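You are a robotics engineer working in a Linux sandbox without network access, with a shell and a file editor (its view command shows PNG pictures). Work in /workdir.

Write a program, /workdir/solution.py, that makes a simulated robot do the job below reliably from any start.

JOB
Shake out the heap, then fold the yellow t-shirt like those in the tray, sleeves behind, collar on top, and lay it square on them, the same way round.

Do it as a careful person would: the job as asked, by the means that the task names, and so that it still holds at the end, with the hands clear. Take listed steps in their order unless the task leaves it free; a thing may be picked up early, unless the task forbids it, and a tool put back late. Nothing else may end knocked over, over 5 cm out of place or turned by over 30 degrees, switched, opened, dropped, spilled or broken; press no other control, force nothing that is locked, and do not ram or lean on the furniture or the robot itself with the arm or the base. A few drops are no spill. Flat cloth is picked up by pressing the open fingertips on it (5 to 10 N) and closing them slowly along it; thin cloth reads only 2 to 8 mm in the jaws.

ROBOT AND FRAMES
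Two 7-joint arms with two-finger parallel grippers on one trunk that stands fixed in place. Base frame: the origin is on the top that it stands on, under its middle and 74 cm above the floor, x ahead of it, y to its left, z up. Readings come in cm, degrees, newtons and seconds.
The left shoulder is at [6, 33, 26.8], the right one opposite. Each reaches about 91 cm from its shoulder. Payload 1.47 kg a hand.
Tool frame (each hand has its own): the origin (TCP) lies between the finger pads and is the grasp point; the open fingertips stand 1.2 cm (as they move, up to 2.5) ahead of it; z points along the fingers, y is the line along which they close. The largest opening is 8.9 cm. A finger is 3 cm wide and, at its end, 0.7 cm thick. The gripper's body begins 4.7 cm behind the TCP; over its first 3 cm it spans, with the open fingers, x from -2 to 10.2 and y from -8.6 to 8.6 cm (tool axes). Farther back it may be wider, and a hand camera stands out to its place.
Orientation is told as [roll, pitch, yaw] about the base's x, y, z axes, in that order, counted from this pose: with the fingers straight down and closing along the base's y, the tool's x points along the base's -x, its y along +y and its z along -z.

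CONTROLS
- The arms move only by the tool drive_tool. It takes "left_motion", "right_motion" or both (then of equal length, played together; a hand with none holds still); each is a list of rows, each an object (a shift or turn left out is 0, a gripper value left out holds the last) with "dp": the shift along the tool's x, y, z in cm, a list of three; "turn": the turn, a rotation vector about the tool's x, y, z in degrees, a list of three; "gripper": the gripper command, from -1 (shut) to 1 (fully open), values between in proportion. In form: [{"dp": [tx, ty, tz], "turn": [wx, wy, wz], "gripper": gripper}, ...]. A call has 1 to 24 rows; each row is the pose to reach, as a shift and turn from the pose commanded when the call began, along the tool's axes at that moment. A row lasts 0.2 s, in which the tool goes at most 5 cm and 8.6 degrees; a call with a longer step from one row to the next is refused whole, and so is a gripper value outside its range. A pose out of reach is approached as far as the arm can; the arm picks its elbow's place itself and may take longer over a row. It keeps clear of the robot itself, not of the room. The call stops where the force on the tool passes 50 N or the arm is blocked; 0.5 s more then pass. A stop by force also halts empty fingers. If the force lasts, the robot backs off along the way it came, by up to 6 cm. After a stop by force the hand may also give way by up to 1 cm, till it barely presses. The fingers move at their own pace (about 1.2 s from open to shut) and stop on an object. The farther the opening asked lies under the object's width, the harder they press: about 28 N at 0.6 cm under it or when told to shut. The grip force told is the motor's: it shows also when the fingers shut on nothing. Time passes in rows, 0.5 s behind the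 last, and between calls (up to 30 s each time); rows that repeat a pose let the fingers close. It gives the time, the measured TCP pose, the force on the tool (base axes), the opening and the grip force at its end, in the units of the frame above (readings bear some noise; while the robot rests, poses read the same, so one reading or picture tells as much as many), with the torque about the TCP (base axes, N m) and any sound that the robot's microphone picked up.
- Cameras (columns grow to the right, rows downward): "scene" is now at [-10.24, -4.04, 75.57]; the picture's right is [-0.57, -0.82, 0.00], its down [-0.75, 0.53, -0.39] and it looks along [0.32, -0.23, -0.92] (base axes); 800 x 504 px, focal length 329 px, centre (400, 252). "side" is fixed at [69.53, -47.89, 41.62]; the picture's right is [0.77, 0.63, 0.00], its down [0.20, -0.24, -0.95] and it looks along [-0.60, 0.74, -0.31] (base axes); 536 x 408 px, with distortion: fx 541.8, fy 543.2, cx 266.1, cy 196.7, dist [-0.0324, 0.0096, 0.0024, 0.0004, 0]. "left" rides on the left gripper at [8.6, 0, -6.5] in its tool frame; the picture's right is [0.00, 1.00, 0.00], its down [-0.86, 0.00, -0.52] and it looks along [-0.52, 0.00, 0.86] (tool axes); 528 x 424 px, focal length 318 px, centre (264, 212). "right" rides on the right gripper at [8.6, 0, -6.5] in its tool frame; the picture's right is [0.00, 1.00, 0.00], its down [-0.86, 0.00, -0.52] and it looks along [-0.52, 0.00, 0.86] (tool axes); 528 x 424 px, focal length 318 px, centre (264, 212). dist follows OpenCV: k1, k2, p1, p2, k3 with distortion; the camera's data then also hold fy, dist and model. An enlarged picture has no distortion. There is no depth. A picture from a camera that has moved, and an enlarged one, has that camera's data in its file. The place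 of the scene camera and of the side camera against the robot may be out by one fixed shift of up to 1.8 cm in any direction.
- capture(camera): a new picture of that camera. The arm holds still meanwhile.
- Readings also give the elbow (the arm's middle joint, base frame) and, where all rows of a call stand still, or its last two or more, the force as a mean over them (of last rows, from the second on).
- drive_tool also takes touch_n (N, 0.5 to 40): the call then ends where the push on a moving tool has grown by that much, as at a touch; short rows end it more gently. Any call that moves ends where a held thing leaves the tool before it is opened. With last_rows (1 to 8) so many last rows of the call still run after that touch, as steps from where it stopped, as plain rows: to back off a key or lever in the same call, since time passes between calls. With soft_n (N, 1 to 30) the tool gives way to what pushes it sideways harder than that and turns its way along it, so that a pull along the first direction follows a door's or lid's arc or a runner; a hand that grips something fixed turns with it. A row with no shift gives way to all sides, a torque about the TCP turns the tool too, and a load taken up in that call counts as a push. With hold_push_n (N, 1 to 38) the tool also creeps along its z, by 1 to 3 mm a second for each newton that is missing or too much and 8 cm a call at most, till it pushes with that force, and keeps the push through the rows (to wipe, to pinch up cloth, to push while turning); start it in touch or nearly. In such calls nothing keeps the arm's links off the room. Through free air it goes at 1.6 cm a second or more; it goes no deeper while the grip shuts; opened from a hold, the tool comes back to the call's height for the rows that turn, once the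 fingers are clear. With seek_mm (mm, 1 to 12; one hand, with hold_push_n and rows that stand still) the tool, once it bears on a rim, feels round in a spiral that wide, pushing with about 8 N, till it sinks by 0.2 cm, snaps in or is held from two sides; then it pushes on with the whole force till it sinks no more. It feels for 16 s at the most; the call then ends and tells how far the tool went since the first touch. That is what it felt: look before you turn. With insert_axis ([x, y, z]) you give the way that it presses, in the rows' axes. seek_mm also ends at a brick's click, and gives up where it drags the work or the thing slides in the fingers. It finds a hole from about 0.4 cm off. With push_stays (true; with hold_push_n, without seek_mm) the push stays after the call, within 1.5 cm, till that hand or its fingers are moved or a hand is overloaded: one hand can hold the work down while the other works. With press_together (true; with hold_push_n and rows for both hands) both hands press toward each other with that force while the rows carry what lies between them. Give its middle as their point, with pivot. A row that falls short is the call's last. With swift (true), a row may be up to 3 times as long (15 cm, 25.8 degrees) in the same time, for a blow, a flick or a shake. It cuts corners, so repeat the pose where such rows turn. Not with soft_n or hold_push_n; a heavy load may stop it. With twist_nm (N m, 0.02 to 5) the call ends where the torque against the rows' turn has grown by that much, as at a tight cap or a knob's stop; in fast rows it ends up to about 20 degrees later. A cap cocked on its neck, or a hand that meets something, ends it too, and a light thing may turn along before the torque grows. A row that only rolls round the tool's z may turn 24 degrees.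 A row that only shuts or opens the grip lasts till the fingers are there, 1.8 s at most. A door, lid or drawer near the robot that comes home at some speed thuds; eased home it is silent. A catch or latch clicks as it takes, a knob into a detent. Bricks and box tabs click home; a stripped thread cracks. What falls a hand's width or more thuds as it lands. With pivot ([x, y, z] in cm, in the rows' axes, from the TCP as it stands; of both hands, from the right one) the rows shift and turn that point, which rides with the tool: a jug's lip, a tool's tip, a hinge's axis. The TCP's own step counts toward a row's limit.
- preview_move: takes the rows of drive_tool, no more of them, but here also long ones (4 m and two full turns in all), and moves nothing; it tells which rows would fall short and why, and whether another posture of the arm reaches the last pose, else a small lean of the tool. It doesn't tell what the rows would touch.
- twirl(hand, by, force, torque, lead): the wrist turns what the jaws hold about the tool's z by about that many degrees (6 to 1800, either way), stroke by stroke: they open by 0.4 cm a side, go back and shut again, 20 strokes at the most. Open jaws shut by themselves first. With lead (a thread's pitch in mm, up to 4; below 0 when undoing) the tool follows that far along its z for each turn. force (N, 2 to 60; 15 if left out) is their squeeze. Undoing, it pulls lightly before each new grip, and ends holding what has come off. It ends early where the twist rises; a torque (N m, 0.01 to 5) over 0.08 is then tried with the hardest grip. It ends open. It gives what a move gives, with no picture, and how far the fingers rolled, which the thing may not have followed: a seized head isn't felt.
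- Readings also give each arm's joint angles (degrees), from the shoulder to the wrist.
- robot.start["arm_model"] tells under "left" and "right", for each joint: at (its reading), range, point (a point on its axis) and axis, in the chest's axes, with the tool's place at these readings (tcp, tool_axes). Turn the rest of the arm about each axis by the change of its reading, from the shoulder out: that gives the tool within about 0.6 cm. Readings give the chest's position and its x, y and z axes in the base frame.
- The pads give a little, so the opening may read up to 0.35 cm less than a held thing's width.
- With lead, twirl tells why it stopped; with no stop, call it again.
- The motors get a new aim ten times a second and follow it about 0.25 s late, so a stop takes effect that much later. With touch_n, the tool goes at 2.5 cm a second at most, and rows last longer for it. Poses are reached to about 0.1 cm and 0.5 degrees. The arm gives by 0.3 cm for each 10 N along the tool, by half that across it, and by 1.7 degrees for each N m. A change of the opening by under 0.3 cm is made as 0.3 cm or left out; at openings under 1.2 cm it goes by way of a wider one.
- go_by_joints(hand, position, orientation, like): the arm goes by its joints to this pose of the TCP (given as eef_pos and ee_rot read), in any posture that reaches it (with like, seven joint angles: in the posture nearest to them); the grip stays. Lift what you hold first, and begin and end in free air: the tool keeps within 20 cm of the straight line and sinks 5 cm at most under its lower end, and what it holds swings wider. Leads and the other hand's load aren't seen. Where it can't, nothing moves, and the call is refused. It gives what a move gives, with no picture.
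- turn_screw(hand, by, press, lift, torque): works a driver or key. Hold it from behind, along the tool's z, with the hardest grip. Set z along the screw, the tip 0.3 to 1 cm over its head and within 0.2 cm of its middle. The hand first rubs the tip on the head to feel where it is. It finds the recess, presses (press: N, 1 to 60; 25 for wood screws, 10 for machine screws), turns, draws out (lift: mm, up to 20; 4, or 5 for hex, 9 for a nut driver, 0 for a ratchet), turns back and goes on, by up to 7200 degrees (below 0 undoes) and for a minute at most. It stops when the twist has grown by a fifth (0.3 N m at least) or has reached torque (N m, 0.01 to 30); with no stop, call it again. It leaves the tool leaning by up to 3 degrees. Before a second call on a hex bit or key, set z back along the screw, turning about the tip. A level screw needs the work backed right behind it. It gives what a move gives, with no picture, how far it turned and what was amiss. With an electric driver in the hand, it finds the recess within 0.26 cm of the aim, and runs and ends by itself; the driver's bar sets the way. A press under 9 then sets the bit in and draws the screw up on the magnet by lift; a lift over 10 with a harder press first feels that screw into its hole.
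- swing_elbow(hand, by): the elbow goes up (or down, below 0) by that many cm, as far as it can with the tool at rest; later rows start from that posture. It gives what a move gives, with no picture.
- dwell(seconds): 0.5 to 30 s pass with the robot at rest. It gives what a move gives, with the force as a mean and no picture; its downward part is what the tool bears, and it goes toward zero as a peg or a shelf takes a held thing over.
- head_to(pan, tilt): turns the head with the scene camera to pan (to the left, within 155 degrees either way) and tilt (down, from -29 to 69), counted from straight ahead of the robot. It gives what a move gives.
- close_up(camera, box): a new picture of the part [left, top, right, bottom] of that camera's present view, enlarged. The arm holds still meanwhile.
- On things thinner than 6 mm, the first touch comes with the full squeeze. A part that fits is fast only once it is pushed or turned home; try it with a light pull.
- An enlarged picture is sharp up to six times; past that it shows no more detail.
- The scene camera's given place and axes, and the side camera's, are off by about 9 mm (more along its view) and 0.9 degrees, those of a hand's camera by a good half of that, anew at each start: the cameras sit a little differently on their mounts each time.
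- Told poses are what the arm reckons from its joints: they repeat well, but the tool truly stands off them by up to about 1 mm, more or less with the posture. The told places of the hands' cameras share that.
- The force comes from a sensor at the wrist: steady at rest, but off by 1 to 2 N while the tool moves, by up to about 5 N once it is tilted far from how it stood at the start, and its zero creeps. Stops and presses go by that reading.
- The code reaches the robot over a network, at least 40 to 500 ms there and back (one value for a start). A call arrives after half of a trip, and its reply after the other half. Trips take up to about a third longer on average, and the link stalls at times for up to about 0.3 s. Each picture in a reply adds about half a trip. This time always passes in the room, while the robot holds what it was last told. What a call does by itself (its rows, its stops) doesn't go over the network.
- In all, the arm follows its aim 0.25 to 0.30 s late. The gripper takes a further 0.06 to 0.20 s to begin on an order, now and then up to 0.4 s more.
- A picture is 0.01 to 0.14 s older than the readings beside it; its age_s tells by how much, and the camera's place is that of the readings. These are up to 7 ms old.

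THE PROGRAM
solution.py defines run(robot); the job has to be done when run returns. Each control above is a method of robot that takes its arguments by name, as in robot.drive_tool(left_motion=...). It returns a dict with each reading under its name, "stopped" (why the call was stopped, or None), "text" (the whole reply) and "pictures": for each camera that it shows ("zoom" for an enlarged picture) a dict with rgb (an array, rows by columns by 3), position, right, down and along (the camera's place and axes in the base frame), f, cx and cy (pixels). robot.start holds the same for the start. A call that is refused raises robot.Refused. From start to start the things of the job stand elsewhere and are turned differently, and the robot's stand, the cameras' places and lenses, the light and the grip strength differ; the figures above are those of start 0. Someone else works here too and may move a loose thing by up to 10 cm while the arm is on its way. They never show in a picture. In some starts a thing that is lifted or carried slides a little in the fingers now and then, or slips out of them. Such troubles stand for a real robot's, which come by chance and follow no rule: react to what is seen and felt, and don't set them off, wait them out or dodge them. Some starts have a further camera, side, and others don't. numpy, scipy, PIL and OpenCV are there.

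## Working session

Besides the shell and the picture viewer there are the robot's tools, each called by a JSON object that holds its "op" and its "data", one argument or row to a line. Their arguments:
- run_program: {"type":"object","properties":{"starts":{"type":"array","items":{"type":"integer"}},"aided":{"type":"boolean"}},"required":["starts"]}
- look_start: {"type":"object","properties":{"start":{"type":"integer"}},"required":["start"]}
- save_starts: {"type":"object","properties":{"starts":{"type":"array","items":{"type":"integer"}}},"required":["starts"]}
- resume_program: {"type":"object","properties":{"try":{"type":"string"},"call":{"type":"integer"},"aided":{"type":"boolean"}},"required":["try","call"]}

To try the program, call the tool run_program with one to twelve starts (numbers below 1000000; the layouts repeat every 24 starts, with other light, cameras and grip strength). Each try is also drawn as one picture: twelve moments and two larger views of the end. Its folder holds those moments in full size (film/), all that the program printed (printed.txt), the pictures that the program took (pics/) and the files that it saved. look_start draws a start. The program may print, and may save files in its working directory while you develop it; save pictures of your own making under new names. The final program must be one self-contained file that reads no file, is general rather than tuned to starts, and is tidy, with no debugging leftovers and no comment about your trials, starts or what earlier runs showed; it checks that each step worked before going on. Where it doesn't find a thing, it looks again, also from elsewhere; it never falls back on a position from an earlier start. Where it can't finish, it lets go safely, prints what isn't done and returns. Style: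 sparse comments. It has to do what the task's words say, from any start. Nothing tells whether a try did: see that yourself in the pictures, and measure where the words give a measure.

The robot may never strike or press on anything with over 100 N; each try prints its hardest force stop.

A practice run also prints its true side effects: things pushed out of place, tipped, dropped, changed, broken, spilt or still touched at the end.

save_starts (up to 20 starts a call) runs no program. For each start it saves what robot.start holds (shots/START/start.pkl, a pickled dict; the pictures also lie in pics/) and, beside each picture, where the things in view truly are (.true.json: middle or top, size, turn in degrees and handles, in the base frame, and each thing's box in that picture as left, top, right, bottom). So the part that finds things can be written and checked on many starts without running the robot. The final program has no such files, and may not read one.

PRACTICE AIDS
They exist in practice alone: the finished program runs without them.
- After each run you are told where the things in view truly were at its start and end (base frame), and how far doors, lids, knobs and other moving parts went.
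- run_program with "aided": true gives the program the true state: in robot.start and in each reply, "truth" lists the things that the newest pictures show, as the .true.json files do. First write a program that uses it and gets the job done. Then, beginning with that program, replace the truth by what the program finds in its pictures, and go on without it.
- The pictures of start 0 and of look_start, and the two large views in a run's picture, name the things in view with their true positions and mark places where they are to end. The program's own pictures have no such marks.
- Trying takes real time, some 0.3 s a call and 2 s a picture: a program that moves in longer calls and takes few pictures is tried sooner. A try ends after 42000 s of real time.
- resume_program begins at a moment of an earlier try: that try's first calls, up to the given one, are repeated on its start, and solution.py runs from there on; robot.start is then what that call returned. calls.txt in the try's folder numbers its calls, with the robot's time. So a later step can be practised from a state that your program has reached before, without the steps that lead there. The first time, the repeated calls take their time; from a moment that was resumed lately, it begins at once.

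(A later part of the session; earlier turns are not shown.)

```bash
cd /workdir; wc -l src/*.py; cat src/a_motion.py
```

```text
  386 src/a_motion.py
  382 src/b_vision.py
  233 src/c_moves.py
  340 src/d_job.py
 1341 total
"""Shake out a heaped t-shirt, fold it and stack it on the pile in the tray.

Units are cm, degrees and newtons, in the robot's base frame.
"""
import contextlib
import itertools
import re

import cv2
import numpy as np
from scipy import ndimage
from scipy.optimize import least_squares, minimize
from scipy.spatial import cKDTree
from scipy.spatial.transform import Rotation

HANDS = ("left", "right")
OTHER = {"left": "right", "right": "left"}
SIDE = {"left": 1, "right": -1}
SHOULDER = {hand: np.array([6.0, 33.0 * SIDE[hand], 26.8]) for hand in HANDS}
UPPER_ARM, FOREARM, WRIST_OFFSET, HAND_LENGTH = 29.8, 35.1, 7.6, 24.7
FULL_OPENING = 8.9
TOOL_DOWN = np.diag([-1.0, 1.0, -1.0])

# A pose is [x, y, z, heading of the tool's x, lean of the wrist to x and to y, opening].
XY, Z, HEADING, LEAN, OPENING = slice(0, 2), 2, 3, slice(4, 6), 6


class Setback(Exception):
    """A step did not work; the job can go on from a fresh look."""


class OutOfReach(Setback):
    """The arms cannot do a move; nothing has been moved."""


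class Spoilt(Exception):
    """The shirt has to be shaken out again."""


class GiveUp(Exception):
    """The job cannot be finished."""


def unit(vector):
    vector = np.asarray(vector, float)
    return vector / np.maximum(np.linalg.norm(vector, axis=-1, keepdims=True), 1e-9)


def length(vector):
    return np.linalg.norm(vector, axis=-1)


def direction(angle):
    return np.stack([np.cos(np.radians(angle)), np.sin(np.radians(angle))], -1)


def bearing(vector):
    vector = np.asarray(vector, float)
    return np.degrees(np.arctan2(vector[..., 1], vector[..., 0]))


def wrap(angle):
    return (angle + 180) % 360 - 180


def pose(xy, z, heading, lean=(0, 0), opening=0.0):
    return np.array([xy[0], xy[1], z, heading, lean[0], lean[1], opening], float)


def altered(base, xy=None, z=None, heading=None, lean=None, opening=None):
    result = base.copy()
    for index, value in ((XY, xy), (Z, z), (HEADING, heading), (LEAN, lean), (OPENING, opening)):
        if value is not None:
            result[index] = value
    return result


def tool_axes(poses):
    zero = np.zeros_like(poses[..., 0])
    tilt = Rotation.from_rotvec(np.stack([-poses[..., 5], poses[..., 4], zero], -1), degrees=True)
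    spin = Rotation.from_rotvec(np.stack([zero, zero, poses[..., HEADING] + 180], -1), degrees=True)
    return (tilt * spin).as_matrix() @ TOOL_DOWN


def tip_reach(opening):
    """How far the fingertips stand ahead of the TCP."""
    return 5.5 * np.sqrt(1 - (opening / 11 - 0.164) ** 2) - 3.0


def at_tips(poses, sign=1):
    """Poses of the TCP as poses of the point between the fingertips, or back with sign -1."""
    result = np.array(poses, float)
    result[..., :3] += sign * tip_reach(result[..., OPENING:]) * tool_axes(result)[..., 2]
    return result


def azimuth(hand, xy):
    """Bearing from the shoulder, continuous on the way through the robot's middle."""
    inward = -70 * SIDE[hand]
    return wrap(bearing(np.asarray(xy)[..., :2] - SHOULDER[hand][:2]) - inward) + inward


def rest_pose(hand, behind=False):
    x, y, z = (-20, 27, 34) if behind else (30, 50, 24)
    return pose((x, y * SIDE[hand]), z, azimuth(hand, (x, y * SIDE[hand])), opening=3.0)


def swing(hand, start, goal, count=6):
    """Way points from start to goal round the arm's own column, tucked in where they pass the mast."""
    def polar(at):
        return np.r_[azimuth(hand, at), length(at[XY] - SHOULDER[hand][:2]), at[2:]]

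    knots, marks = [polar(start), polar(goal)], [0, 1]
    behind = [abs(knot[0]) > 105 for knot in knots]
    if behind[0] != behind[1]:
        turns = [knot[HEADING] - knot[0] for knot in knots]
        for share, angle in zip((1 / 3, 2 / 3), (135, 75) if behind[0] else (75, 135)):
            angle *= -SIDE[hand]
            knots.insert(-1, pose((angle, 19.5), max(start[Z], goal[Z]), angle + np.interp(share, (0, 1), turns),
                                  opening=goal[OPENING]))
        marks = np.linspace(0, 1, 4)
    way = np.stack([np.interp(np.linspace(0, 1, count + 1)[1:], marks, column) for column in np.transpose(knots)], -1)
    way[:, XY] = SHOULDER[hand][:2] + way[:, 1:2] * direction(way[:, 0])
    return list(way)


def subdivide(ways, step, turn):
    """Cuts the hands' ways (start included) into common rows."""
    ways = {hand: np.array(way) for hand, way in ways.items()}
    need = 1e-3
    for way in ways.values():
        change = np.diff(way, axis=0)
        spin, tilt = np.abs(change[:, HEADING]), length(change[:, LEAN])
        angle = np.hypot(spin + 0.4 * np.minimum(spin, tilt), tilt)
        need = np.maximum(need, np.maximum(length(change[:, :3]) / step, angle / turn))
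    marks = np.concatenate([i + np.arange(1, n + 1) / n for i, n in enumerate(np.ceil(need))])
    return {hand: np.stack([np.interp(marks, np.arange(len(way)), column) for column in way.T], -1)
            for hand, way in ways.items()}


def arm_spheres(hand, poses):
    """A rough sphere model of the arm with its elbow up, and its margin to the joint limits."""
    axes = tool_axes(poses)
    tool_x, tool_y, tool_z = axes[..., 0], axes[..., 1], axes[..., 2]
    tcp, shoulder = poses[:, :3], SHOULDER[hand]
    top = tcp - HAND_LENGTH * tool_z
    outward = unit((top - shoulder) * (1, 1, 0))
    across = np.cross((0, 0, 1), outward)
    offset = unit(np.cross(across, tool_z))
    for _ in range(2):
        wrist = top + WRIST_OFFSET * offset
        span = length(wrist - shoulder)[:, None]
        line = unit(wrist - shoulder)
        foot = np.clip((span ** 2 + UPPER_ARM ** 2 - FOREARM ** 2) / (2 * span), -29, 29)
        up = unit(np.cross(line, across))
        elbow = shoulder + foot * line + np.sqrt(UPPER_ARM ** 2 - foot ** 2) * up
        forearm = unit(elbow - wrist)
        forearm = unit(forearm + 0.23 * np.cross(across, forearm))
        offset = unit(forearm - tool_z * np.sum(forearm * tool_z, -1, keepdims=True) + 0.1 * offset)
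    roll = np.degrees(np.arccos(np.clip(-np.sum(offset * tool_x, -1), -1, 1)))
    roll = np.maximum(roll, np.abs(poses[:, HEADING] - azimuth(hand, top)) - 30)
    bend = np.degrees(np.arccos(np.clip(-np.sum(forearm * tool_z, -1), -1, 1)))
    downward = np.degrees(np.arcsin(np.clip(np.sum(np.cross(forearm, across) * tool_z, -1), -1, 1)))
    limits = np.min([span[:, 0] - 12.5, 64.5 - span[:, 0], (172 - roll) / 6, (bend - 10) / 3,
                     downward / 3 + 1, (200 - np.abs(azimuth(hand, top))) / 3], axis=0)
    body = tcp - 8 * tool_z
    spheres = [(tcp, 2.5), (body + 4 * tool_y, 3.5), (body - 4 * tool_y, 3.5),
               (body + 8.5 * tool_x, 2.5), (tcp - 16 * tool_z, 4.5), (top, 5), (wrist, 5.5)]
    spheres += [(wrist + share * (elbow - wrist), 5.5) for share in (0.25, 0.5, 0.75, 1)]
    spheres += [((elbow + shoulder) / 2, 7)]
    return np.stack([np.c_[centre, np.full(len(poses), radius)] for centre, radius in spheres], 1), limits


MAST = np.array([(0, 0, 2, 4.8), (3, 0, 8, 3), (-7, 0, 6, 4), (-12.2, 0, 76.5, 6)]
                + [(np.interp(z, (12, 28, 42, 56, 70), (-0.4, -5, -7.3, -6.9, -13.4)), 0, z,
                    np.interp(z, (12, 28, 42, 56, 70), (1.4, 2.3, 0.1, 6.2, 3.1))) for z in range(12, 70, 5)])
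MAST_BERTH = np.outer((0, 0, 0, 0, 0, -0.9, 2.2, 2, -0.7, -1, 5.5, 0), (0, 0, 0, 1))
COLUMNS = {hand: np.array([(*SHOULDER[hand][:2], z, r) for z, r in ((2, 6.5), (10, 6), (18, 6), (27, 9))])
           for hand in HANDS}
LEANS = np.vstack([(0, 0)] + [size * direction(np.arange(count) * 360 / count)
                              for size, count in ((9, 8), (18, 12), (28, 12), (42, 12), (60, 12))])


def gap(spheres, others):
    spheres, others = spheres[..., :, None, :].astype(np.float32), others[..., None, :, :].astype(np.float32)
    apart = np.sqrt(sum((spheres[..., axis] - others[..., axis]) ** 2 for axis in range(3)))
    return (apart - spheres[..., 3] - others[..., 3]).min(axis=(-1, -2))


def arm_room(hand, poses):
    """The arm's spheres, and its least room in cm to the trunk, the table and the joint limits."""
    spheres, limits = arm_spheres(hand, poses.reshape(-1, 7))
    height = (spheres[:, 1:, 2] - spheres[:, 1:, 3]).min(1)
    room = np.min([limits, 2 * height - 3, gap(spheres + MAST_BERTH, MAST), gap(spheres, COLUMNS[OTHER[hand]]),
                   gap(spheres[:, :6], COLUMNS[hand])], axis=0)
    return spheres.reshape(poses.shape[:-1] + (-1, 4)), room.reshape(poses.shape[:-1])


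def cheapest_chain(costs, changes):
    total, trail = costs[0], []
    for cost in costs[1:]:
        trail.append((total + changes).argmin(1))
        total = (total + changes).min(1) + cost
    chain = [total.argmin()]
    for before in trail[::-1]:
        chain.append(before[chain[-1]])
    return chain[::-1]


class Posture:
    """The leans open to one hand along a way of its fingertips; the first pose is kept as it is."""

    def __init__(self, hand, tips):
        options = np.repeat(np.array(tips)[:, None], len(LEANS), 1)
        pinching = (options[..., Z] < 4) & (options[..., OPENING] > 3.5)
        closing = direction(options[..., HEADING] + 90)
        rocking = np.sum(closing * LEANS, -1)
        options[..., LEAN] += LEANS - (pinching * np.clip(rocking, -7, 7))[..., None] * closing
        self.options = at_tips(options.reshape(-1, 7), -1).reshape(options.shape)
        self.spheres, self.room = arm_room(hand, self.options)
        self.effort = length(LEANS) / 60 + (length(LEANS) / 60) ** 2 + pinching * ((rocking / 13) ** 4 + (length(LEANS) / 30) ** 4)
        self.effort[0, 1:] = 1e6
        self.doubt = np.zeros((len(tips), 1))

    def choose(self, other=None):
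        room = self.room if other is None else np.minimum(self.room, gap(self.spheres, other[:, None]))
        costs = self.effort + np.maximum(3 + self.doubt - room, 0) ** 2 / 2
        self.chain = np.arange(len(costs)), cheapest_chain(costs, (length(LEANS - LEANS[:, None]) / 25) ** 2)
        self.way, self.margins, self.cost = self.options[self.chain], room[self.chain], costs[self.chain][1:].sum()
        return self.spheres[self.chain]

    def distrust(self, index):
        """Asks for more room round a pose that the arm turned out not to reach."""
        self.doubt[max(index - 1, 1):index + 2] += 2
        self.effort[index, self.chain[1][index]] += 10


class Route:
    """Ways for the hands' postures, cut into stages, with the tools leant so that the arms keep clear."""

    def __init__(self, starts, postures, counts):
        self.starts, self.postures, self.counts = starts, postures, counts
        spheres = {hand: postures[hand].choose() if hand in postures else arm_room(hand, starts[hand][None])[0]
                   for hand in HANDS}
        for hand in [*postures, *postures][:2 * len(postures) - 1]:
            spheres[hand] = postures[hand].choose(spheres[OTHER[hand]])
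        cuts = np.cumsum([1, *counts])
        self.ways = {hand: posture.way for hand, posture in postures.items()}
        self.stages = [{hand: list(way[start:end]) for hand, way in self.ways.items()}
                       for start, end in zip(cuts, cuts[1:])]
        self.margin = min(posture.margins[1:].min() for posture in postures.values())
        self.cost = sum(posture.cost for posture in postures.values())

    def replanned(self):
        return Route(self.starts, self.postures, self.counts)

    def landmarks(self, count):
        """The indices of the poses that best describe the route."""
        points = np.hstack([way[:, :6] * (1, 1, 1, 0.15, 0.4, 0.4) for way in self.ways.values()])
        kept = list(range(len(points)))
        while len(kept) > count + 1:
            before, at, after = points[kept[:-2]], points[kept[1:-1]], points[kept[2:]]
            del kept[1 + np.argmin(length(at - before) + length(after - at) - 0.9 * length(after - before))]
        return kept[1:]


class Arms:
    """Moves the hands along ways, which are lists of poses, one list a hand."""

    def __init__(self, robot):
        self.robot = robot
        self.state = robot.start
        self.opening = {hand: self.width(hand) for hand in HANDS}

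    def call(self, name, **arguments):
        reply = getattr(self.robot, name)(**arguments)
        if "left_eef_pos" in reply:
            self.state = reply
        return reply

    def width(self, hand):
        return self.state[hand + "_width"]

    def force(self, hand):
        return np.array(self.state[hand + "_ft_force"], float)

    def at(self, hand):
        """The commanded pose: the measured one less what the arm gives under its load."""
        turn = Rotation.from_euler("xyz", self.state[hand + "_ee_rot"], degrees=True)
        axes = turn.as_matrix() @ TOOL_DOWN
        position = np.array(self.state[hand + "_eef_pos"]) - 0.025 * self.force(hand)
        lean = unit(-axes[:2, 2]) * np.degrees(np.arccos(np.clip(-axes[2, 2], -1, 1)))
        heading = bearing(Rotation.from_rotvec([lean[1], -lean[0], 0], degrees=True).apply(axes[:, 0]))
        near = azimuth(hand, position) + SIDE[hand] * self.state[hand + "_joint angles"][6]
        return pose(position, position[2], near + wrap(heading - near), lean, self.opening[hand])

    def motions(self, rows):
        result = {}
        for hand, poses in rows.items():
            start = self.at(hand)
            frame = tool_axes(start)
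            shifts = (poses[:, :3] - start[:3]) @ frame
            turns = Rotation.from_matrix(frame.T @ tool_axes(poses)).as_rotvec(degrees=True)
            grips = np.clip(2 * poses[:, OPENING] / FULL_OPENING - 1, -1, 1)
            result[hand + "_motion"] = [{"dp": dp.tolist(), "turn": turn.tolist(), "gripper": float(grip)}
                                        for dp, turn, grip in zip(shifts, turns, grips)]
        return result

    def follow(self, ways, step=4.0, **options):
        """Step is the travel a row; longer ones are run swiftly. A row that falls short is skipped."""
        if step > 4.2:
            options["swift"] = True
        skips = 0
        while any(len(way) for way in ways.values()):
            rows = subdivide({hand: [self.at(hand), *way] for hand, way in ways.items()},
                             step, min(2.2 * step, 22) if step > 4.2 else 7.0)
            total = len(next(iter(rows.values())))
            count = -(-total // -(-total // 24))
            try:
                reply = self.call("drive_tool", **self.motions({hand: rows[hand][:count] for hand in rows}), **options)
            except self.robot.Refused as refusal:
                raise Setback(f"a move was refused: {refusal}")
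            short = re.search(r"out of reach[^:]*: row (\d+)", reply["text"])
            if short and int(short[1]) < count:
                count, skips = int(short[1]), skips + 1
            self.opening.update({hand: poses[count - 1, OPENING] for hand, poses in rows.items()})
            if reply["stopped"] and "touch_n" in options:
                return
            if reply["stopped"] or skips > 6:
                raise Setback(reply["stopped"] or "the way is out of reach")
            ways = {hand: poses[count:] for hand, poses in rows.items()}
        if any(length(self.at(hand)[XY] - poses[-1, XY]) > 2 for hand, poses in rows.items()):
            raise Setback("a hand did not arrive")

    def vetted(self, route, tries=6):
        """The route, replanned till the robot's own preview finds it in reach, or None."""
        for _ in range(tries):
            route = route.replanned()
            marks = route.landmarks(24)
            try:
                reply = self.call("preview_move", **self.motions({hand: way[marks] for hand, way in route.ways.items()}))
            except self.robot.Refused:
                return route if route.margin > 0 else None
            short = re.findall(r"(left|right) hand would fall short: row (\d+)", reply["text"])
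            if not short:
                return route
            for hand, row in short:
                print("short", hand, marks[int(row) - 1], route.ways[hand][marks[int(row) - 1]], route.postures[hand].margins[marks[int(row) - 1]])  # DEV
                route.postures[hand].distrust(marks[int(row) - 1])
        return None

    def poses(self):
        return {hand: self.at(hand) for hand in HANDS}

    def tip(self, hand):
        return at_tips(self.at(hand))

    def route(self, tips):
        postures = {hand: Posture(hand, [self.tip(hand), *way]) for hand, way in tips.items()}
        return Route(self.poses(), postures, [len(next(iter(tips.values())))])

    def park(self, behind, hands=HANDS):
        """Takes the hands out of the camera's way, elbows up and wrists unwound."""
        goals = {hand: rest_pose(hand, behind) for hand in hands}
        far = [hand for hand in hands if length(self.at(hand)[:4] - goals[hand][:4]) > 3]
        while far:
            ways = {hand: swing(hand, self.tip(hand), at_tips(goals[hand])) for hand in far}
            route = self.route(ways)
            if route.margin < 2:
                route = max([route] + [self.route({hand: ways[hand]}) for hand in far], key=lambda r: r.margin)
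            try:
                self.follow(route.stages[0], 9.0)
            except Setback:
                pass
            far = [hand for hand in far if hand not in route.stages[0]]
        for hand, goal in goals.items():
            angles = self.state[hand + "_joint angles"]
            if max(abs(angles[2]), abs(angles[4])) > 25 or length(self.at(hand)[:4] - goal[:4]) > 10:
                like = [-SIDE[hand] * float(goal[HEADING]), -35.0, 0.0, 140.0, 0.0, 75.0, 0.0]
                try:
                    self.call("go_by_joints", hand=hand, position=goal[:3].tolist(),
                              orientation=[0.0, 0.0, float(wrap(goal[HEADING] + 180))], like=like)
                except self.robot.Refused:
                    pass
```

```bash
cd /workdir; cat src/b_vision.py
```

```text
def disc(radius):
    return cv2.getStructuringElement(cv2.MORPH_ELLIPSE, (2 * max(int(radius), 1) + 1,) * 2)


def grid(x_range, y_range, step):
    return np.stack(np.meshgrid(np.arange(*x_range, step), np.arange(*y_range, step), indexing="ij"), -1)


def lifted(xy, z):
    xy = np.asarray(xy, float)
    return np.concatenate([xy, np.full(xy.shape[:-1] + (1,), float(z))], -1)


class Frame:
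    """A frame on the table: v runs along the given bearing, u to the right of it."""

    def __init__(self, origin, angle):
        self.origin, self.angle = np.array(origin, float), float(angle)
        self.u, self.v = direction(angle - 90), direction(angle)

    def place(self, uv):
        return self.origin + np.asarray(uv, float) @ np.array([self.u, self.v])

    def local(self, xy):
        return (np.asarray(xy) - self.origin) @ np.array([self.u, self.v]).T

    def moved(self, along, across=0.0):
        return Frame(self.place((across, along)), self.angle)

    def toward(self, other, share):
        return Frame(self.origin + share * (other.origin - self.origin), self.angle + share * (other.angle - self.angle))


def between(left, right):
    """The frame midway between two points, with u toward the right one."""
    return Frame((left + right) / 2, wrap(bearing(right - left) + 90))


class View:
    """A head camera picture; the correction is a turn and shift on the mount and a fixed shift."""

    def __init__(self, picture, correction, gains=1.0):
        self.picture, self.gains = picture, gains
        axes = np.array([picture[key] for key in ("right", "down", "along")]).T
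        self.axes = axes @ Rotation.from_rotvec(correction[:3], degrees=True).as_matrix()
        self.position = picture["position"] + axes @ correction[3:6] + correction[6:]
        self.focal, self.centre = picture["f"], np.array([picture["cx"], picture["cy"]])

    @property
    def rgb(self):
        return (self.picture["rgb"] * self.gains / 255).astype(np.float32)

    def project(self, points):
        local = (np.asarray(points, float) - self.position) @ self.axes
        return self.centre + self.focal * local[..., :2] / np.maximum(local[..., 2:], 1.0)

    def unproject(self, pixels, z):
        rays = lifted((np.asarray(pixels) - self.centre) / self.focal, 1) @ self.axes.T
        return (self.position + rays * (z - self.position[2]) / np.minimum(rays[..., 2:], -0.01))[..., :2]

    def scale(self, point):
        return self.focal / ((np.asarray(point) - self.position) @ self.axes[:, 2])

    def sample(self, image, points, outside=0.0):
        pixels = self.project(points)
        return ndimage.map_coordinates(image.astype(np.float32), [pixels[..., 1], pixels[..., 0]],
                                       order=1, cval=outside)

    def colours(self):
        hue, saturation, value = cv2.split(cv2.cvtColor(cv2.GaussianBlur(self.rgb, (0, 0), 1), cv2.COLOR_RGB2HSV))
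        lit = value > 0.12
        return {"yellow": lit & (hue > 37) & (hue < 68) & (saturation > 0.35) & (hue + 30 * saturation > 60),
                "shaded": lit & (hue > 31) & (hue < 68) & (hue + 30 * saturation > 56) & (saturation > 0.35),
                "green": lit & (hue > 85) & (hue < 175) & (saturation > 0.12),
                "blue": lit & (hue > 190) & (hue < 250) & (saturation > 0.25),
                "red": lit & ((hue < 14) | (hue > 345)) & (saturation > 0.65)}

    def blobs(self, mask, z):
        """The outlines on the plane z of the mask's patches."""
        contours, _ = cv2.findContours(mask.astype(np.uint8), cv2.RETR_EXTERNAL, cv2.CHAIN_APPROX_NONE)
        shapes = [self.unproject(contour[:, 0], z) for contour in contours if len(contour) > 40]
        return [Outline(shape) for shape in shapes if length(shape).max() < 130]


class Outline:
    """A closed anticlockwise curve on the table, evenly sampled."""
    STEP = 0.25

    def __init__(self, points, smooth=1.0):
        points = np.asarray(points, float)
        area = cv2.contourArea(points.astype(np.float32), oriented=True)
        closed = np.vstack([points, points[:1]])[::1 if area > 0 else -1]
        run = np.r_[0, np.cumsum(length(np.diff(closed, axis=0)))]
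        marks = np.linspace(0, run[-1], max(int(run[-1] / self.STEP), 8), endpoint=False)
        even = np.stack([np.interp(marks, run, column) for column in closed.T], -1)
        self.points = ndimage.gaussian_filter1d(even, smooth, axis=0, mode="wrap")
        self.area = abs(area)
        moments = cv2.moments(self.points.astype(np.float32))
        self.centre = np.array([moments["m10"], moments["m01"]]) / max(moments["m00"], 1e-6)
        self.normals = self.outward(0.75)
        self.tree = cKDTree(self.points)

    def ahead(self, distance):
        return np.roll(self.points, -int(round(distance / self.STEP)), axis=0)

    def outward(self, span):
        return unit(self.ahead(span) - self.ahead(-span))[:, ::-1] * (1, -1)

    def bends(self, span):
        """The turn at each point, positive at outer corners."""
        return wrap(bearing(self.ahead(span) - self.points) - bearing(self.points - self.ahead(-span)))

    def outside(self, points):
        """Signed distance, positive outside."""
        distance, index = self.tree.query(points)
        return distance * np.sign(np.sum((points - self.points[index]) * self.normals[index], -1) + 1e-9)


class Head:
    def __init__(self, arms):
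        self.arms = arms
        self.correction, self.gains = np.zeros(9), np.ones(3)
        self.sightings = []
        self.aim = self.wide = None

    def view(self, picture):
        return View(picture, self.correction, self.gains)

    def look(self, pan=0.0, tilt=62.0):
        if self.aim != (pan, tilt):
            self.arms.call("head_to", pan=float(pan), tilt=float(tilt))
            self.aim = (pan, tilt)
        self.wide = self.arms.call("capture", camera="scene")["pictures"]["scene"]
        return self.view(self.wide)

    def shows(self, xy):
        pixels = self.view(self.wide).project(lifted(xy, 0.6))
        return np.all((pixels > 3) & (pixels < np.array(self.wide["rgb"].shape[1::-1]) - 4))

    def zoom(self, points, border):
        """An enlarged view of the points with a border in cm."""
        view, points = self.view(self.wide), np.atleast_2d(points)
        size = np.array(self.wide["rgb"].shape[1::-1])
        pixels = view.project(points)
        extent = np.ptp(pixels, axis=0) + 2 * border * view.scale(points.mean(0))
        half = size * np.clip((extent / size).max(), 1 / 5.5, 0.98) / 2
        middle = np.clip((pixels.min(0) + pixels.max(0)) / 2, half, size - half)
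        box = [int(edge) for edge in (*(middle - half), *(middle + half))]
        return self.view(self.arms.call("close_up", camera="scene", box=box)["pictures"]["zoom"])

    def balance_white(self):
        """Takes the white of the robot's own shoulders as neutral."""
        view = View(self.wide, self.correction)
        spots = np.vstack([lifted(grid((-2, 2), (-2, 2), 0.25).reshape(-1, 2) + SHOULDER[hand][:2], 30)
                           for hand in HANDS])
        white = np.array([np.median(view.sample(channel, spots)) for channel in cv2.split(view.rgb)])
        self.gains = np.clip(white.mean() / np.maximum(white, 0.01), 0.8, 1.25)

    def sight_fingertips(self, hand):
        """Finds the shut black fingertips and refits the camera's correction to all sightings."""
        at = self.arms.at(hand)
        view = self.zoom(at_tips(at)[:3], 7)
        pixel = find_fingertips(view, at)
        if pixel is not None:
            self.sightings.append((view.picture, at_tips(at)[:3], pixel))
            self.correction = least_squares(lambda guess: np.r_[self.misses(guess).ravel() / 0.1, guess / 1.5],
                                            self.correction, loss="soft_l1").x

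    def misses(self, correction):
        views = [(View(picture, correction), tip, pixel) for picture, tip, pixel in self.sightings]
        return np.array([(view.project(tip) - pixel) / view.scale(tip) for view, tip, pixel in views])


def find_fingertips(view, at):
    tip = at_tips(at)[:3]
    scale, expected = view.scale(tip), view.project(tip)
    reach = int(4 * scale)

    def silhouette(back):
        corners = [(x * wide, y * thick, z) for x in (-1, 1) for y in (-1, 1)
                   for wide, thick, z in ((1.3, 0.6, 0), (1.55, 0.7, -0.3), (1.55, 0.7, -back))]
        pixels = view.project(tip + np.array(corners) @ tool_axes(at).T) - expected + reach
        hull = cv2.convexHull(np.round(16 * pixels).astype(np.int32))
        return cv2.fillConvexPoly(np.zeros((2 * reach + 1,) * 2, np.uint8), hull, 1, shift=4)

    inner = silhouette(1.5)
    rim = cv2.dilate(inner, disc(0.5 * scale)) & ~silhouette(5.0)
    brightness = np.log(np.maximum(view.rgb.max(-1), 0.12))
    contrast = cv2.filter2D(np.minimum(brightness, np.log(0.3)), -1, rim / rim.sum() - inner / inner.sum())
    rows, columns = np.indices(contrast.shape)
    contrast[np.hypot(columns - expected[0], rows - expected[1]) > 4.5 * scale] = 0
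    _, best, _, pixel = cv2.minMaxLoc(contrast)
    return np.array(pixel, float) if best > 0.4 else None


class Table:
    """The top's edges, where the wood's warm colour falls off, and the things on it as obstacles."""

    def __init__(self, ahead, astern=None):
        def warmth(view):
            rgb = cv2.GaussianBlur(view.rgb, (0, 0), 1)
            return view, np.log(np.maximum(rgb[..., 0] - rgb[..., 2], 0.04))

        def edge(view, image, angle, span, nearest=25):
            distances = np.arange(nearest, 110, 0.5)
            lines = Frame((0, 0), angle).place(grid(span, (nearest, 110), 0.5))
            values = view.sample(image, lifted(lines, 0), np.nan)
            drops = ndimage.correlate1d(values, np.array([1, 2, 3, 4, 0, -4, -3, -2, -1]) / 10, axis=1)
            drop = np.percentile(np.nan_to_num(drops), 35, axis=0)
            found = np.flatnonzero((drop > 0.17) & (drop == ndimage.maximum_filter1d(drop, 21)))
            return (distances[found[0]], drop[found[0]]) if len(found) else (110.0, 0.0)

        ahead = warmth(ahead)
        fronts = {angle: edge(*ahead, angle, (-28, 28)) for angle in range(-30, 31)}
        angle = max(fronts, key=lambda angle: fronts[angle][1] - fronts[angle][0] / 50)
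        self.frame, self.front = Frame((0, 0), angle), fronts[angle][0]
        self.left = edge(*ahead, angle + 90, (24, self.front - 1))[0]
        self.right = edge(*ahead, angle - 90, (1 - self.front, -24))[0]
        self.back = edge(*warmth(astern), angle + 180, (-20, 20), 55)[0] if astern else 110.0
        self.pile = None

    def inside(self, xy):
        u, v = np.moveaxis(self.frame.local(xy), -1, 0)
        return np.min([self.front - v, self.back + v, self.right - u, self.left + u], axis=0)

    def clear(self, xy):
        """Distance from the tray, the arms' feet and the mast's foot."""
        xy = np.asarray(xy, float)
        beyond = np.abs(self.pile.frame.local(xy)) - self.pile.size / 2 - 3.8
        tray = length(np.maximum(beyond, 0)) + np.minimum(beyond.max(-1), 0)
        return np.min([tray, length(xy) - 5] + [length(xy - SHOULDER[hand][:2]) - 6.5 for hand in HANDS], axis=0)


class Packet:
    """The rectangle round a folded shirt; v points to the end nearest the given bearing."""

    def __init__(self, outline, near):
        def bulk(angle):
            sides = np.abs(outline.normals @ direction(angle)) < 0.3
            base = outline.normals @ direction(angle) < -0.95
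            return wrap(4 * (bearing(outline.outward(2.5)[sides | base]) - angle)) / 4

        angle = cv2.minAreaRect(outline.points.astype(np.float32))[2]
        angle += 90 * round(wrap(near - angle) / 90)
        for _ in range(2):
            off = np.sort(bulk(angle))
            angle += off[len(off) // 5:len(off) - len(off) // 5].mean() if len(off) else 0
        local = Frame((0, 0), angle).local(outline.points)
        self.frame = Frame(Frame((0, 0), angle).place((local.min(0) + local.max(0)) / 2), angle)
        self.size = np.ptp(local, axis=0)
        self.outline = outline
        self.fill = outline.area / self.size.prod()


def find_pile(view, z):
    """The top shirt of the pile, with v toward its collar: the end with the neck's hollow."""
    mask = cv2.morphologyEx(view.colours()["green"].astype(np.uint8), cv2.MORPH_OPEN, disc(1))
    for outline in view.blobs(cv2.morphologyEx(mask, cv2.MORPH_CLOSE, disc(2)), z):
        _, size, angle = cv2.minAreaRect(outline.points.astype(np.float32))
        if min(size) > 14 and max(size) < 32 and outline.area > 0.75 * np.prod(size) and length(outline.centre) < 80:
            def hollow(packet):
                end = np.stack([np.linspace(-0.45, 0.45, 19), np.full(19, 0.5)], -1) * packet.size
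                return outline.outside(packet.frame.place(end)).mean()
            lengthwise = angle + (90 if size[1] > size[0] else 0)
            return max((Packet(outline, lengthwise + turn) for turn in (0, 180)), key=hollow)
    return None


def find_shirt(view, table, z=0.6):
    colours = view.colours()
    scale = view.scale((30, 0, 0))
    sure = cv2.morphologyEx(colours["yellow"].astype(np.uint8), cv2.MORPH_OPEN, disc(0.4 * scale))
    near = cv2.distanceTransform(1 - sure, cv2.DIST_L2, 3) < 2.5 * scale
    yellow = near & (colours["shaded"] | colours["blue"] | colours["red"])
    yellow = cv2.morphologyEx(yellow.astype(np.uint8), cv2.MORPH_CLOSE, disc(0.25 * scale))
    yellow = cv2.morphologyEx(yellow, cv2.MORPH_OPEN, disc(0.25 * scale))
    found = [outline for outline in view.blobs(yellow, z) if outline.area > 80 and table.inside(outline.centre) > -8]

    def solid(outline):
        inner = outline.centre + np.multiply.outer((0.2, 0.4, 0.6), outline.points - outline.centre)
        return view.sample(sure, lifted(inner, z)).mean()

    return max((outline for outline in found if solid(outline) > 0.4), key=lambda o: o.area, default=None)


def hemmed(view, outline, z=0.6):
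    """For each outline point, how clearly a stitch line runs along the edge a hem's width inside."""
    depths = np.arange(0.3, 2.8, 0.05)
    points = outline.points[:, None] - outline.outward(1.0)[:, None] * depths[:, None]
    profile = view.sample(np.log(view.rgb[..., :2].mean(-1) + 0.02), lifted(points, z))
    profile = ndimage.gaussian_filter(profile, (1.2, 1.0), mode=("wrap", "nearest"))
    groove = np.minimum(profile[:, :-12], profile[:, 12:]) - profile[:, 6:-6]
    depth = groove[:, 6:32].max(1)
    stitched = (depth > 0.07) & (depth < 0.45) & (np.abs(outline.bends(1.0)) < 35)
    return ndimage.uniform_filter1d(stitched.astype(float), 21, mode="wrap")


HALF_SHIRT = np.array([(0, 0), (15.9, 0), (15.9, 27.5), (18.9, 26), (24.5, 35.2), (13.4, 40.6),
                       (6.2, 43), (4.8, 44), (0, 42)])
SHIRT = Outline(np.vstack([HALF_SHIRT, HALF_SHIRT[-2:0:-1] * (-1, 1)])).points[::4]
BODY = SHIRT[(np.abs(SHIRT[:, 0]) < 12.5) | (SHIRT[:, 1] < 24)]
PILE_TOP = 4.4


class Sight:
    """The yellow shirt as one enlarged picture shows it."""

    def __init__(self, view, outline):
        self.view, self.outline = view, outline
        self.hemmed = hemmed(view, outline)

    def has_moved(self, view, table):
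        """Whether a later view, in which the arms may hide some of the shirt, shows it elsewhere."""
        now = find_shirt(view, table)
        return now is not None and np.sum(self.outline.outside(now.points) > 1.8) * now.STEP > 8

    def face_up(self):
        """Whether the print on the chest shows."""
        points = grid((-30, 30), (-30, 30), 0.5).reshape(-1, 2) + self.outline.centre
        points = points[self.outline.outside(points) < -1]
        return self.view.sample(self.view.colours()["blue"], lifted(points, 0.6)).sum() / 4 > 6

    def cuffs(self):
        """For each outline point, how much it looks like the middle of a cuff that lies free."""
        outline = self.outline
        normals = outline.outward(1.5)

        def recedes(start, end):
            return np.clip(np.sum(unit(outline.ahead(start) - outline.ahead(end)) * normals, -1), 0, 0.85) / 0.85

        free = np.max([(0.4 + recedes(span, span + 2.5)) * (0.4 + recedes(-span, -span - 2.5)) for span in (4, 5.5)], 0)
        straight = 1 / (1 + (outline.bends(2.0) / 45) ** 2)
        return ndimage.uniform_filter1d((self.hemmed + 0.2) * free / 2 * straight, 9, mode="wrap")

    def edge(self, index):
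        return self.outline.points[index], self.outline.outward(1.5)[index]

    def edge_near(self, xy):
        return self.edge(self.outline.tree.query(xy)[1])

    def fit(self, frame, model, reach=6.0):
        """Slides the model onto the outline."""
        outline = self.outline
        for limit in np.geomspace(reach, 0.6, 24):
            points = frame.place(model)
            distance, index = outline.tree.query(points)
            weight = 1 / (1 + (distance / limit) ** 2)
            normals, arms = outline.normals[index], points - frame.origin
            slopes = np.c_[normals, np.radians(arms[:, 0] * normals[:, 1] - arms[:, 1] * normals[:, 0])]
            gaps = np.sum((outline.points[index] - points) * normals, -1)
            step = np.linalg.lstsq(np.vstack([slopes * weight[:, None], np.eye(3) / 2]),
                                   np.r_[gaps * weight, 0, 0, 0], rcond=None)[0]
            frame = Frame(frame.origin + step[:2], frame.angle + step[2])
        return frame

    def misfit(self, frame, model):
        return np.abs(self.outline.outside(frame.place(model)))

    def hem(self, known=None):
        """The shirt's frame and the two ends of its hem, if most of the hem lies straight."""
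        outline, likely = self.outline, self.hemmed
        if known:
            likely = np.maximum(likely, np.all(np.abs(known.local(outline.points)) < (17, 2.5), -1))
        level = likely * (np.abs(outline.bends(3.0)) < 35)
        run = ndimage.uniform_filter1d(level, int(24 / outline.STEP), mode="wrap") * (np.abs(outline.bends(11)) < 30)
        middle = run.argmax()
        if run[middle] < 0.55:
            return None
        frame = Frame(outline.points[middle], bearing(-outline.outward(10)[middle]))
        near = np.roll(outline.points, 90 - middle, axis=0)[:180]
        start, end = (np.argmax(frame.local(near) @ (side, -1)) for side in (-1, 1))
        frame = between(near[start], near[end])
        straight = np.abs(frame.local(near[start:end])[:, 1]).max(initial=0) < 2.8
        return (frame, near[[start, end]]) if straight and 21 < length(near[end] - near[start]) < 35 else None

    def outermost(self, frame, side, low, high):
        """The u, counted outward, and the v of the cloth's farthest point to one side between two heights."""
        local = frame.local(self.outline.points) * (side, 1)
        return max(local[(local[:, 1] > low) & (local[:, 1] < high)].tolist(), default=(0, low))

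    def extent(self, frame, side, low, high):
        return self.outermost(frame, side, low, high)[0]
```

```bash
cd /workdir; cat src/c_moves.py
```

```text
class Grip:
    """A pinch at the cloth's edge: one finger stays on the cloth, the other sweeps the edge in."""

    def __init__(self, edge, normal, depth=2.1, lean=4.0, z=0.7):
        self.normal, self.lean, self.z = unit(normal), lean, z
        self.point = np.asarray(edge) - depth * self.normal
        self.opening = depth + 2.2

    def headings(self, hand):
        middle = azimuth(hand, self.point)
        turns = wrap(bearing(self.normal) + np.array([90, -90]) - middle)
        return middle + turns[np.abs(turns) < 160]

    def descent(self, heading):
        xy = self.point + self.normal * self.opening / 2
        return [pose(xy, self.z + height, heading, self.lean * self.normal, self.opening) for height in (11, 2, 0.7, 0)]


class Move:
    """Grips, and stages of fingertip poses to follow from them, whose headings count from the grips'."""

    def __init__(self, grips, *stages):
        self.grips, self.stages = grips, stages

    def routes(self, starts):
        def posture(hand, heading):
            start, descent = at_tips(starts[hand]), self.grips[hand].descent(heading)
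            onward = [altered(tip, heading=tip[HEADING] + heading) for stage in self.stages for tip in stage[hand]]
            return Posture(hand, [start] + swing(hand, start, descent[0]) + descent[1:] + onward)

        counts = [6, 3] + [len(next(iter(stage.values()))) for stage in self.stages]
        choices = [[posture(hand, heading) for heading in grip.headings(hand)] for hand, grip in self.grips.items()]
        return [Route(starts, dict(zip(self.grips, postures)), counts) for postures in itertools.product(*choices)]


def fold_arc(start, end, height):
    """The way of an edge that is folded over from start to end."""
    shares = np.linspace(0, 1, 9)[1:]
    rise = 0.37 * length(end - start) * np.abs(np.sin(np.pi * shares)) ** 0.9 * (1 - 0.3 * shares)
    return [pose(start + share * (end - start), 0.7 + share * (height - 0.7) + z, 0) for share, z in zip(shares, rise)]


def drawn_fold(start, end, height, shift):
    """The edge first draws the cloth along by the shift, higher than the tray's rim, and is then folded over."""
    far = start + shift - 1.5 * unit(shift)
    drawing = [pose(start + share * (far - start), z, 0) for share, z in ((0.15, 2.5), (0.5, 5), (1, 5))]
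    arc = fold_arc(start + shift, end + shift, height)[2:]
    return drawing + [altered(tip, z=max(tip[Z], z)) for tip, z in zip(arc, np.linspace(5, height, len(arc)))]


# Distance from the end and height, as shares of the hanging length, that lay cloth down without a ruck.
LAYING = np.array([(1, 1.02), (0.78, 0.82), (0.52, 0.55), (0.28, 0.28), (0.1, 0.09), (0, 0)])
SHAKING = np.array([(8, -3), (8, -3), (-4, 1), (-4, 1)] * 2 + [(0, 0)] * 2)
DIAGONAL, DRAG, DRAW = 48, 11, 9


def trailing(hand, start, line, turn):
    """One hand lifts the shirt clear from its start, then lays it out along the line's v."""
    rise = [altered(start, z=z) for z in (max(start[Z], 35), DIAGONAL + 11)]
    lay = [pose(line.place((0, DRAG + along)), 3 + up, turn) for along, up in LAYING * DIAGONAL]
    return ({hand: [start] + rise + swing(hand, rise[-1], altered(lay[0], z=DIAGONAL + 8))},
            {hand: lay + [pose(line.origin, 1.5, turn)]})


def dragging(hand, grip, line):
    """Laying the shirt against the way that the gripped edge faced turns it over."""
    swung = azimuth(hand, line.place((0, DIAGONAL))) - azimuth(hand, grip.point)
    turn = swung + wrap(line.angle - bearing(grip.normal) - swung)
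    return Move({hand: grip}, *trailing(hand, pose(grip.point - 2 * grip.normal, 14, 0), line, turn))


class Hanger:
    """Two hands, the first on the side of -u, that hold cloth which hangs down from them by drop."""

    def __init__(self, points, width, drop, goal):
        self.sides = dict(zip(points, (-1, 1)))
        self.width, self.drop, self.goal, self.height = width, drop, goal, drop + 8
        self.spread = length(np.subtract(*points.values()))
        frame = between(*points.values())
        self.frame = Frame(frame.origin, goal.angle + wrap(frame.angle - goal.angle))

    def ways(self, stations):
        """Each station is a frame, a height and the hands' distance."""
        return {hand: [pose(frame.place((side * width / 2, 0)), z, frame.angle - self.frame.angle)
                       for frame, z, width in stations] for hand, side in self.sides.items()}

    def lift(self, along):
        return self.ways([(self.frame.toward(self.goal.moved(along), far), high * self.height,
                           self.spread + far * (self.width - self.spread))
                          for far, high in ((0.08, 0.2), (0.25, 0.5), (0.5, 0.8), (0.75, 0.95), (1, 1))])

    def peel(self, along):
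        """Up and over the cloth, then round to the goal."""
        up = [(self.frame.moved(far * self.drop), high * self.height, self.width)
              for far, high in ((0.05, 0.14), (0.28, 0.38), (0.6, 0.68), (0.7, 1))]
        return self.ways(up + [(up[-1][0].toward(self.goal.moved(along), share), self.height + 1, self.width)
                               for share in (0.25, 0.5, 0.75, 1)])

    def shake(self, along):
        return self.ways([(self.goal.moved(along + far), self.height + up, self.width) for far, up in SHAKING])

    def lay(self, trail, z=1.0):
        """Down to the goal; trail is the share of the cloth that is drawn out along its v, or against it."""
        return self.ways([(self.goal.moved(trail * far), z + up, self.width) for far, up in LAYING * self.drop])


class Ground:
    """Finds where on the table the shirt has room and the hands can work upright."""

    def __init__(self, table, behind):
        self.table = table
        self.angle = table.frame.angle + (180 if behind else 0)
        self.sides = dict(zip(HANDS[::-1] if behind else HANDS, (-1, 1)))
        self.frame = Frame((0, 0), self.angle)
        points = self.frame.place(grid((-48, 49), (0, 91), 3.0))
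        self.leans = {}
        for hand in HANDS:
            tips = np.zeros(points.shape[:2] + (len(LEANS), 7))
            tips[..., XY], tips[..., HEADING], tips[..., LEAN] = points[:, :, None], azimuth(hand, points)[..., None], LEANS
            room = arm_room(hand, at_tips(tips.reshape(-1, 7), -1))[1].reshape(tips.shape[:-1])
            self.leans[hand] = np.min(length(LEANS) + 6 * np.maximum(3 - room, 0), -1)

    def effort(self, hand, xy):
        cells = (self.frame.local(np.atleast_2d(xy)) + (48, 0)).T / 3
        return (ndimage.map_coordinates(self.leans[hand], cells, order=1, cval=200) / 15) ** 2

    def crowding(self, xy):
        return np.sum(np.maximum([1 - self.table.inside(xy).min(), 1.5 - self.table.clear(xy).min()], 0) ** 2)

    def folding_places(self):
        """The frames where the shirt is spread, hem toward the robot, and where its first fold draws it to."""
        near = -int(np.sign(self.frame.local(self.table.pile.frame.origin)[0]) < 0) or 1
        crossing = next(hand for hand, side in self.sides.items() if side == near)
        spread = np.vstack([BODY[::2], (22, 27), (-22, 27), (22, 36), (-22, 36)])
        drawn = np.c_[near * np.minimum(near * spread[:, 0], 13.5), spread[:, 1]]

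        def cost(frame):
            before = frame.moved(0, -near * DRAW)
            return (self.crowding(before.place(spread)) + self.crowding(frame.place(drawn))
                    + ((frame.angle - self.angle) / 30) ** 2 + (self.frame.local(frame.origin)[0] / 30) ** 2
                    + min(self.effort(crossing, frame.place((-16 * near, 3)))[0], 4)
                    + sum(self.effort(hand, frame.place(np.array([(8, -3), (7, 37)]) * (side, 1))).sum()
                          + self.effort(hand, before.place((side * 13.5, 0)))[0] for hand, side in self.sides.items()))

        origins = self.frame.place(grid((-18, 19), (15, 31), 1.5)).reshape(-1, 2)
        best = min((Frame(origin, self.angle + turn) for origin in origins for turn in range(-24, 25, 6)), key=cost)
        return best.moved(0, -near * DRAW), best

    def turning_place(self):
        """A crosswise frame for the shirt, in which either hand reaches either end of the hem."""
        def cost(frame):
            work = frame.place([(-13.5, 0), (13.5, 0)])
            return (self.crowding(frame.place(BODY[::2])) + sum(self.effort(hand, work).sum() for hand in HANDS)
                    + (length(self.frame.local(frame.place((0, 20))) - (0, 38)) / 20) ** 2)

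        origins = self.frame.place(grid((-24, 25), (26, 52), 2.0)).reshape(-1, 2)
        return min((Frame(origin, self.angle + turn) for origin in origins for turn in (-90, 90)), key=cost)

    def dragging_line(self, hand):
        """The frame where this hand ends with the shirt trailing along v, toward the other hand."""
        footprint = np.vstack([grid((-10, 11), (14, 60), 5.0).reshape(-1, 2), (-4, -2), (4, -2)])

        def cost(line):
            return (self.crowding(line.place(footprint))
                    + self.effort(hand, line.place([(0, 0), (0, DIAGONAL + DRAG)])).sum() / 2
                    + self.effort(OTHER[hand], line.place([(-7, 45), (7, 45)])).sum()
                    + (length(self.frame.local(line.place((0, 24))) - (0, 40)) / 20) ** 2)

        middles = self.frame.place(grid((-18, 19), (30, 60), 3.0)).reshape(-1, 2)
        return min((Frame(middle, self.angle + self.sides[hand] * turn).moved(-24)
                    for middle in middles for turn in range(60, 136, 10)), key=cost)


class Handler:
    """Takes hold of cloth, moves it and lets it go."""

    def __init__(self, arms):
        self.arms = arms

    def holds(self, hand):
        return self.arms.opening[hand] < 1 and self.arms.width(hand) > 0.08

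    def check(self, hands):
        if not all(self.holds(hand) for hand in hands):
            raise Setback("the cloth is not in the fingers")

    def choose(self, moves):
        """The easiest of the moves that the arms can do with the fingers upright enough to pinch."""
        plans = [(move, route) for move in moves for route in move.routes(self.arms.poses()) if route.margin > -4]
        for move, route in sorted(plans, key=lambda plan: plan[1].cost)[:5]:
            route = self.arms.vetted(route)
            if route and all(posture.effort[posture.chain][9] < 4 for posture in route.postures.values()):
                print("take margin", route.margin, {h[0]: w[-1] for h, w in route.stages[1].items()})  # DEV
                return move, route
        raise OutOfReach("the cloth is out of reach")

    def take(self, moves, confirm):
        """Pinches the cloth, if confirm finds it still in place, and gives the ways of the move's stages."""
        move, route = self.choose(moves)
        for ways in route.stages[:2]:
            self.arms.follow(ways, 8.0)
            confirm()
        closing = {}
        for hand, grip in move.grips.items():
            at = self.arms.at(hand)
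            shut = at_tips(altered(at_tips(at), xy=grip.point, opening=0), -1)
            closing[hand] = [at + share * (altered(shut, z=at[Z]) - at) for share in np.r_[0, np.linspace(0, 1, 7)]]
        self.carry(closing, hold_push_n=6)
        print("widths", [self.arms.width(h) for h in closing])  # DEV
        return route.stages[2:]

    def carry(self, ways, step=4.0, **options):
        self.arms.follow(ways, step, **options)
        self.check(ways)

    def ways(self, *stages):
        """The ways for stages of fingertip poses whose headings count from the present ones."""
        postures = {hand: Posture(hand, [self.arms.tip(hand)] + [
            altered(tip, heading=tip[HEADING] + self.arms.at(hand)[HEADING]) for stage in stages for tip in stage[hand]])
            for hand in stages[0]}
        route = Route(self.arms.poses(), postures, [len(next(iter(stage.values()))) for stage in stages])
        return (self.arms.vetted(route) or route).stages

    def release(self, wipes):
        """Opens the fingers and strokes the pinched edge out along the given shifts."""
        tips = {}
        for hand, wipe in wipes.items():
            tip, opening = self.arms.tip(hand), self.arms.width(hand) + 1.9
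            tips[hand] = [pose(tip[XY] + far * np.asarray(wipe), tip[Z] + up, 0, opening=opening)
                          for far, up in ((0, 0.3), (0, 0.6), (0.6, 1), (1, 3.3), (1, 11))]
        self.arms.follow(*self.ways(tips))
```

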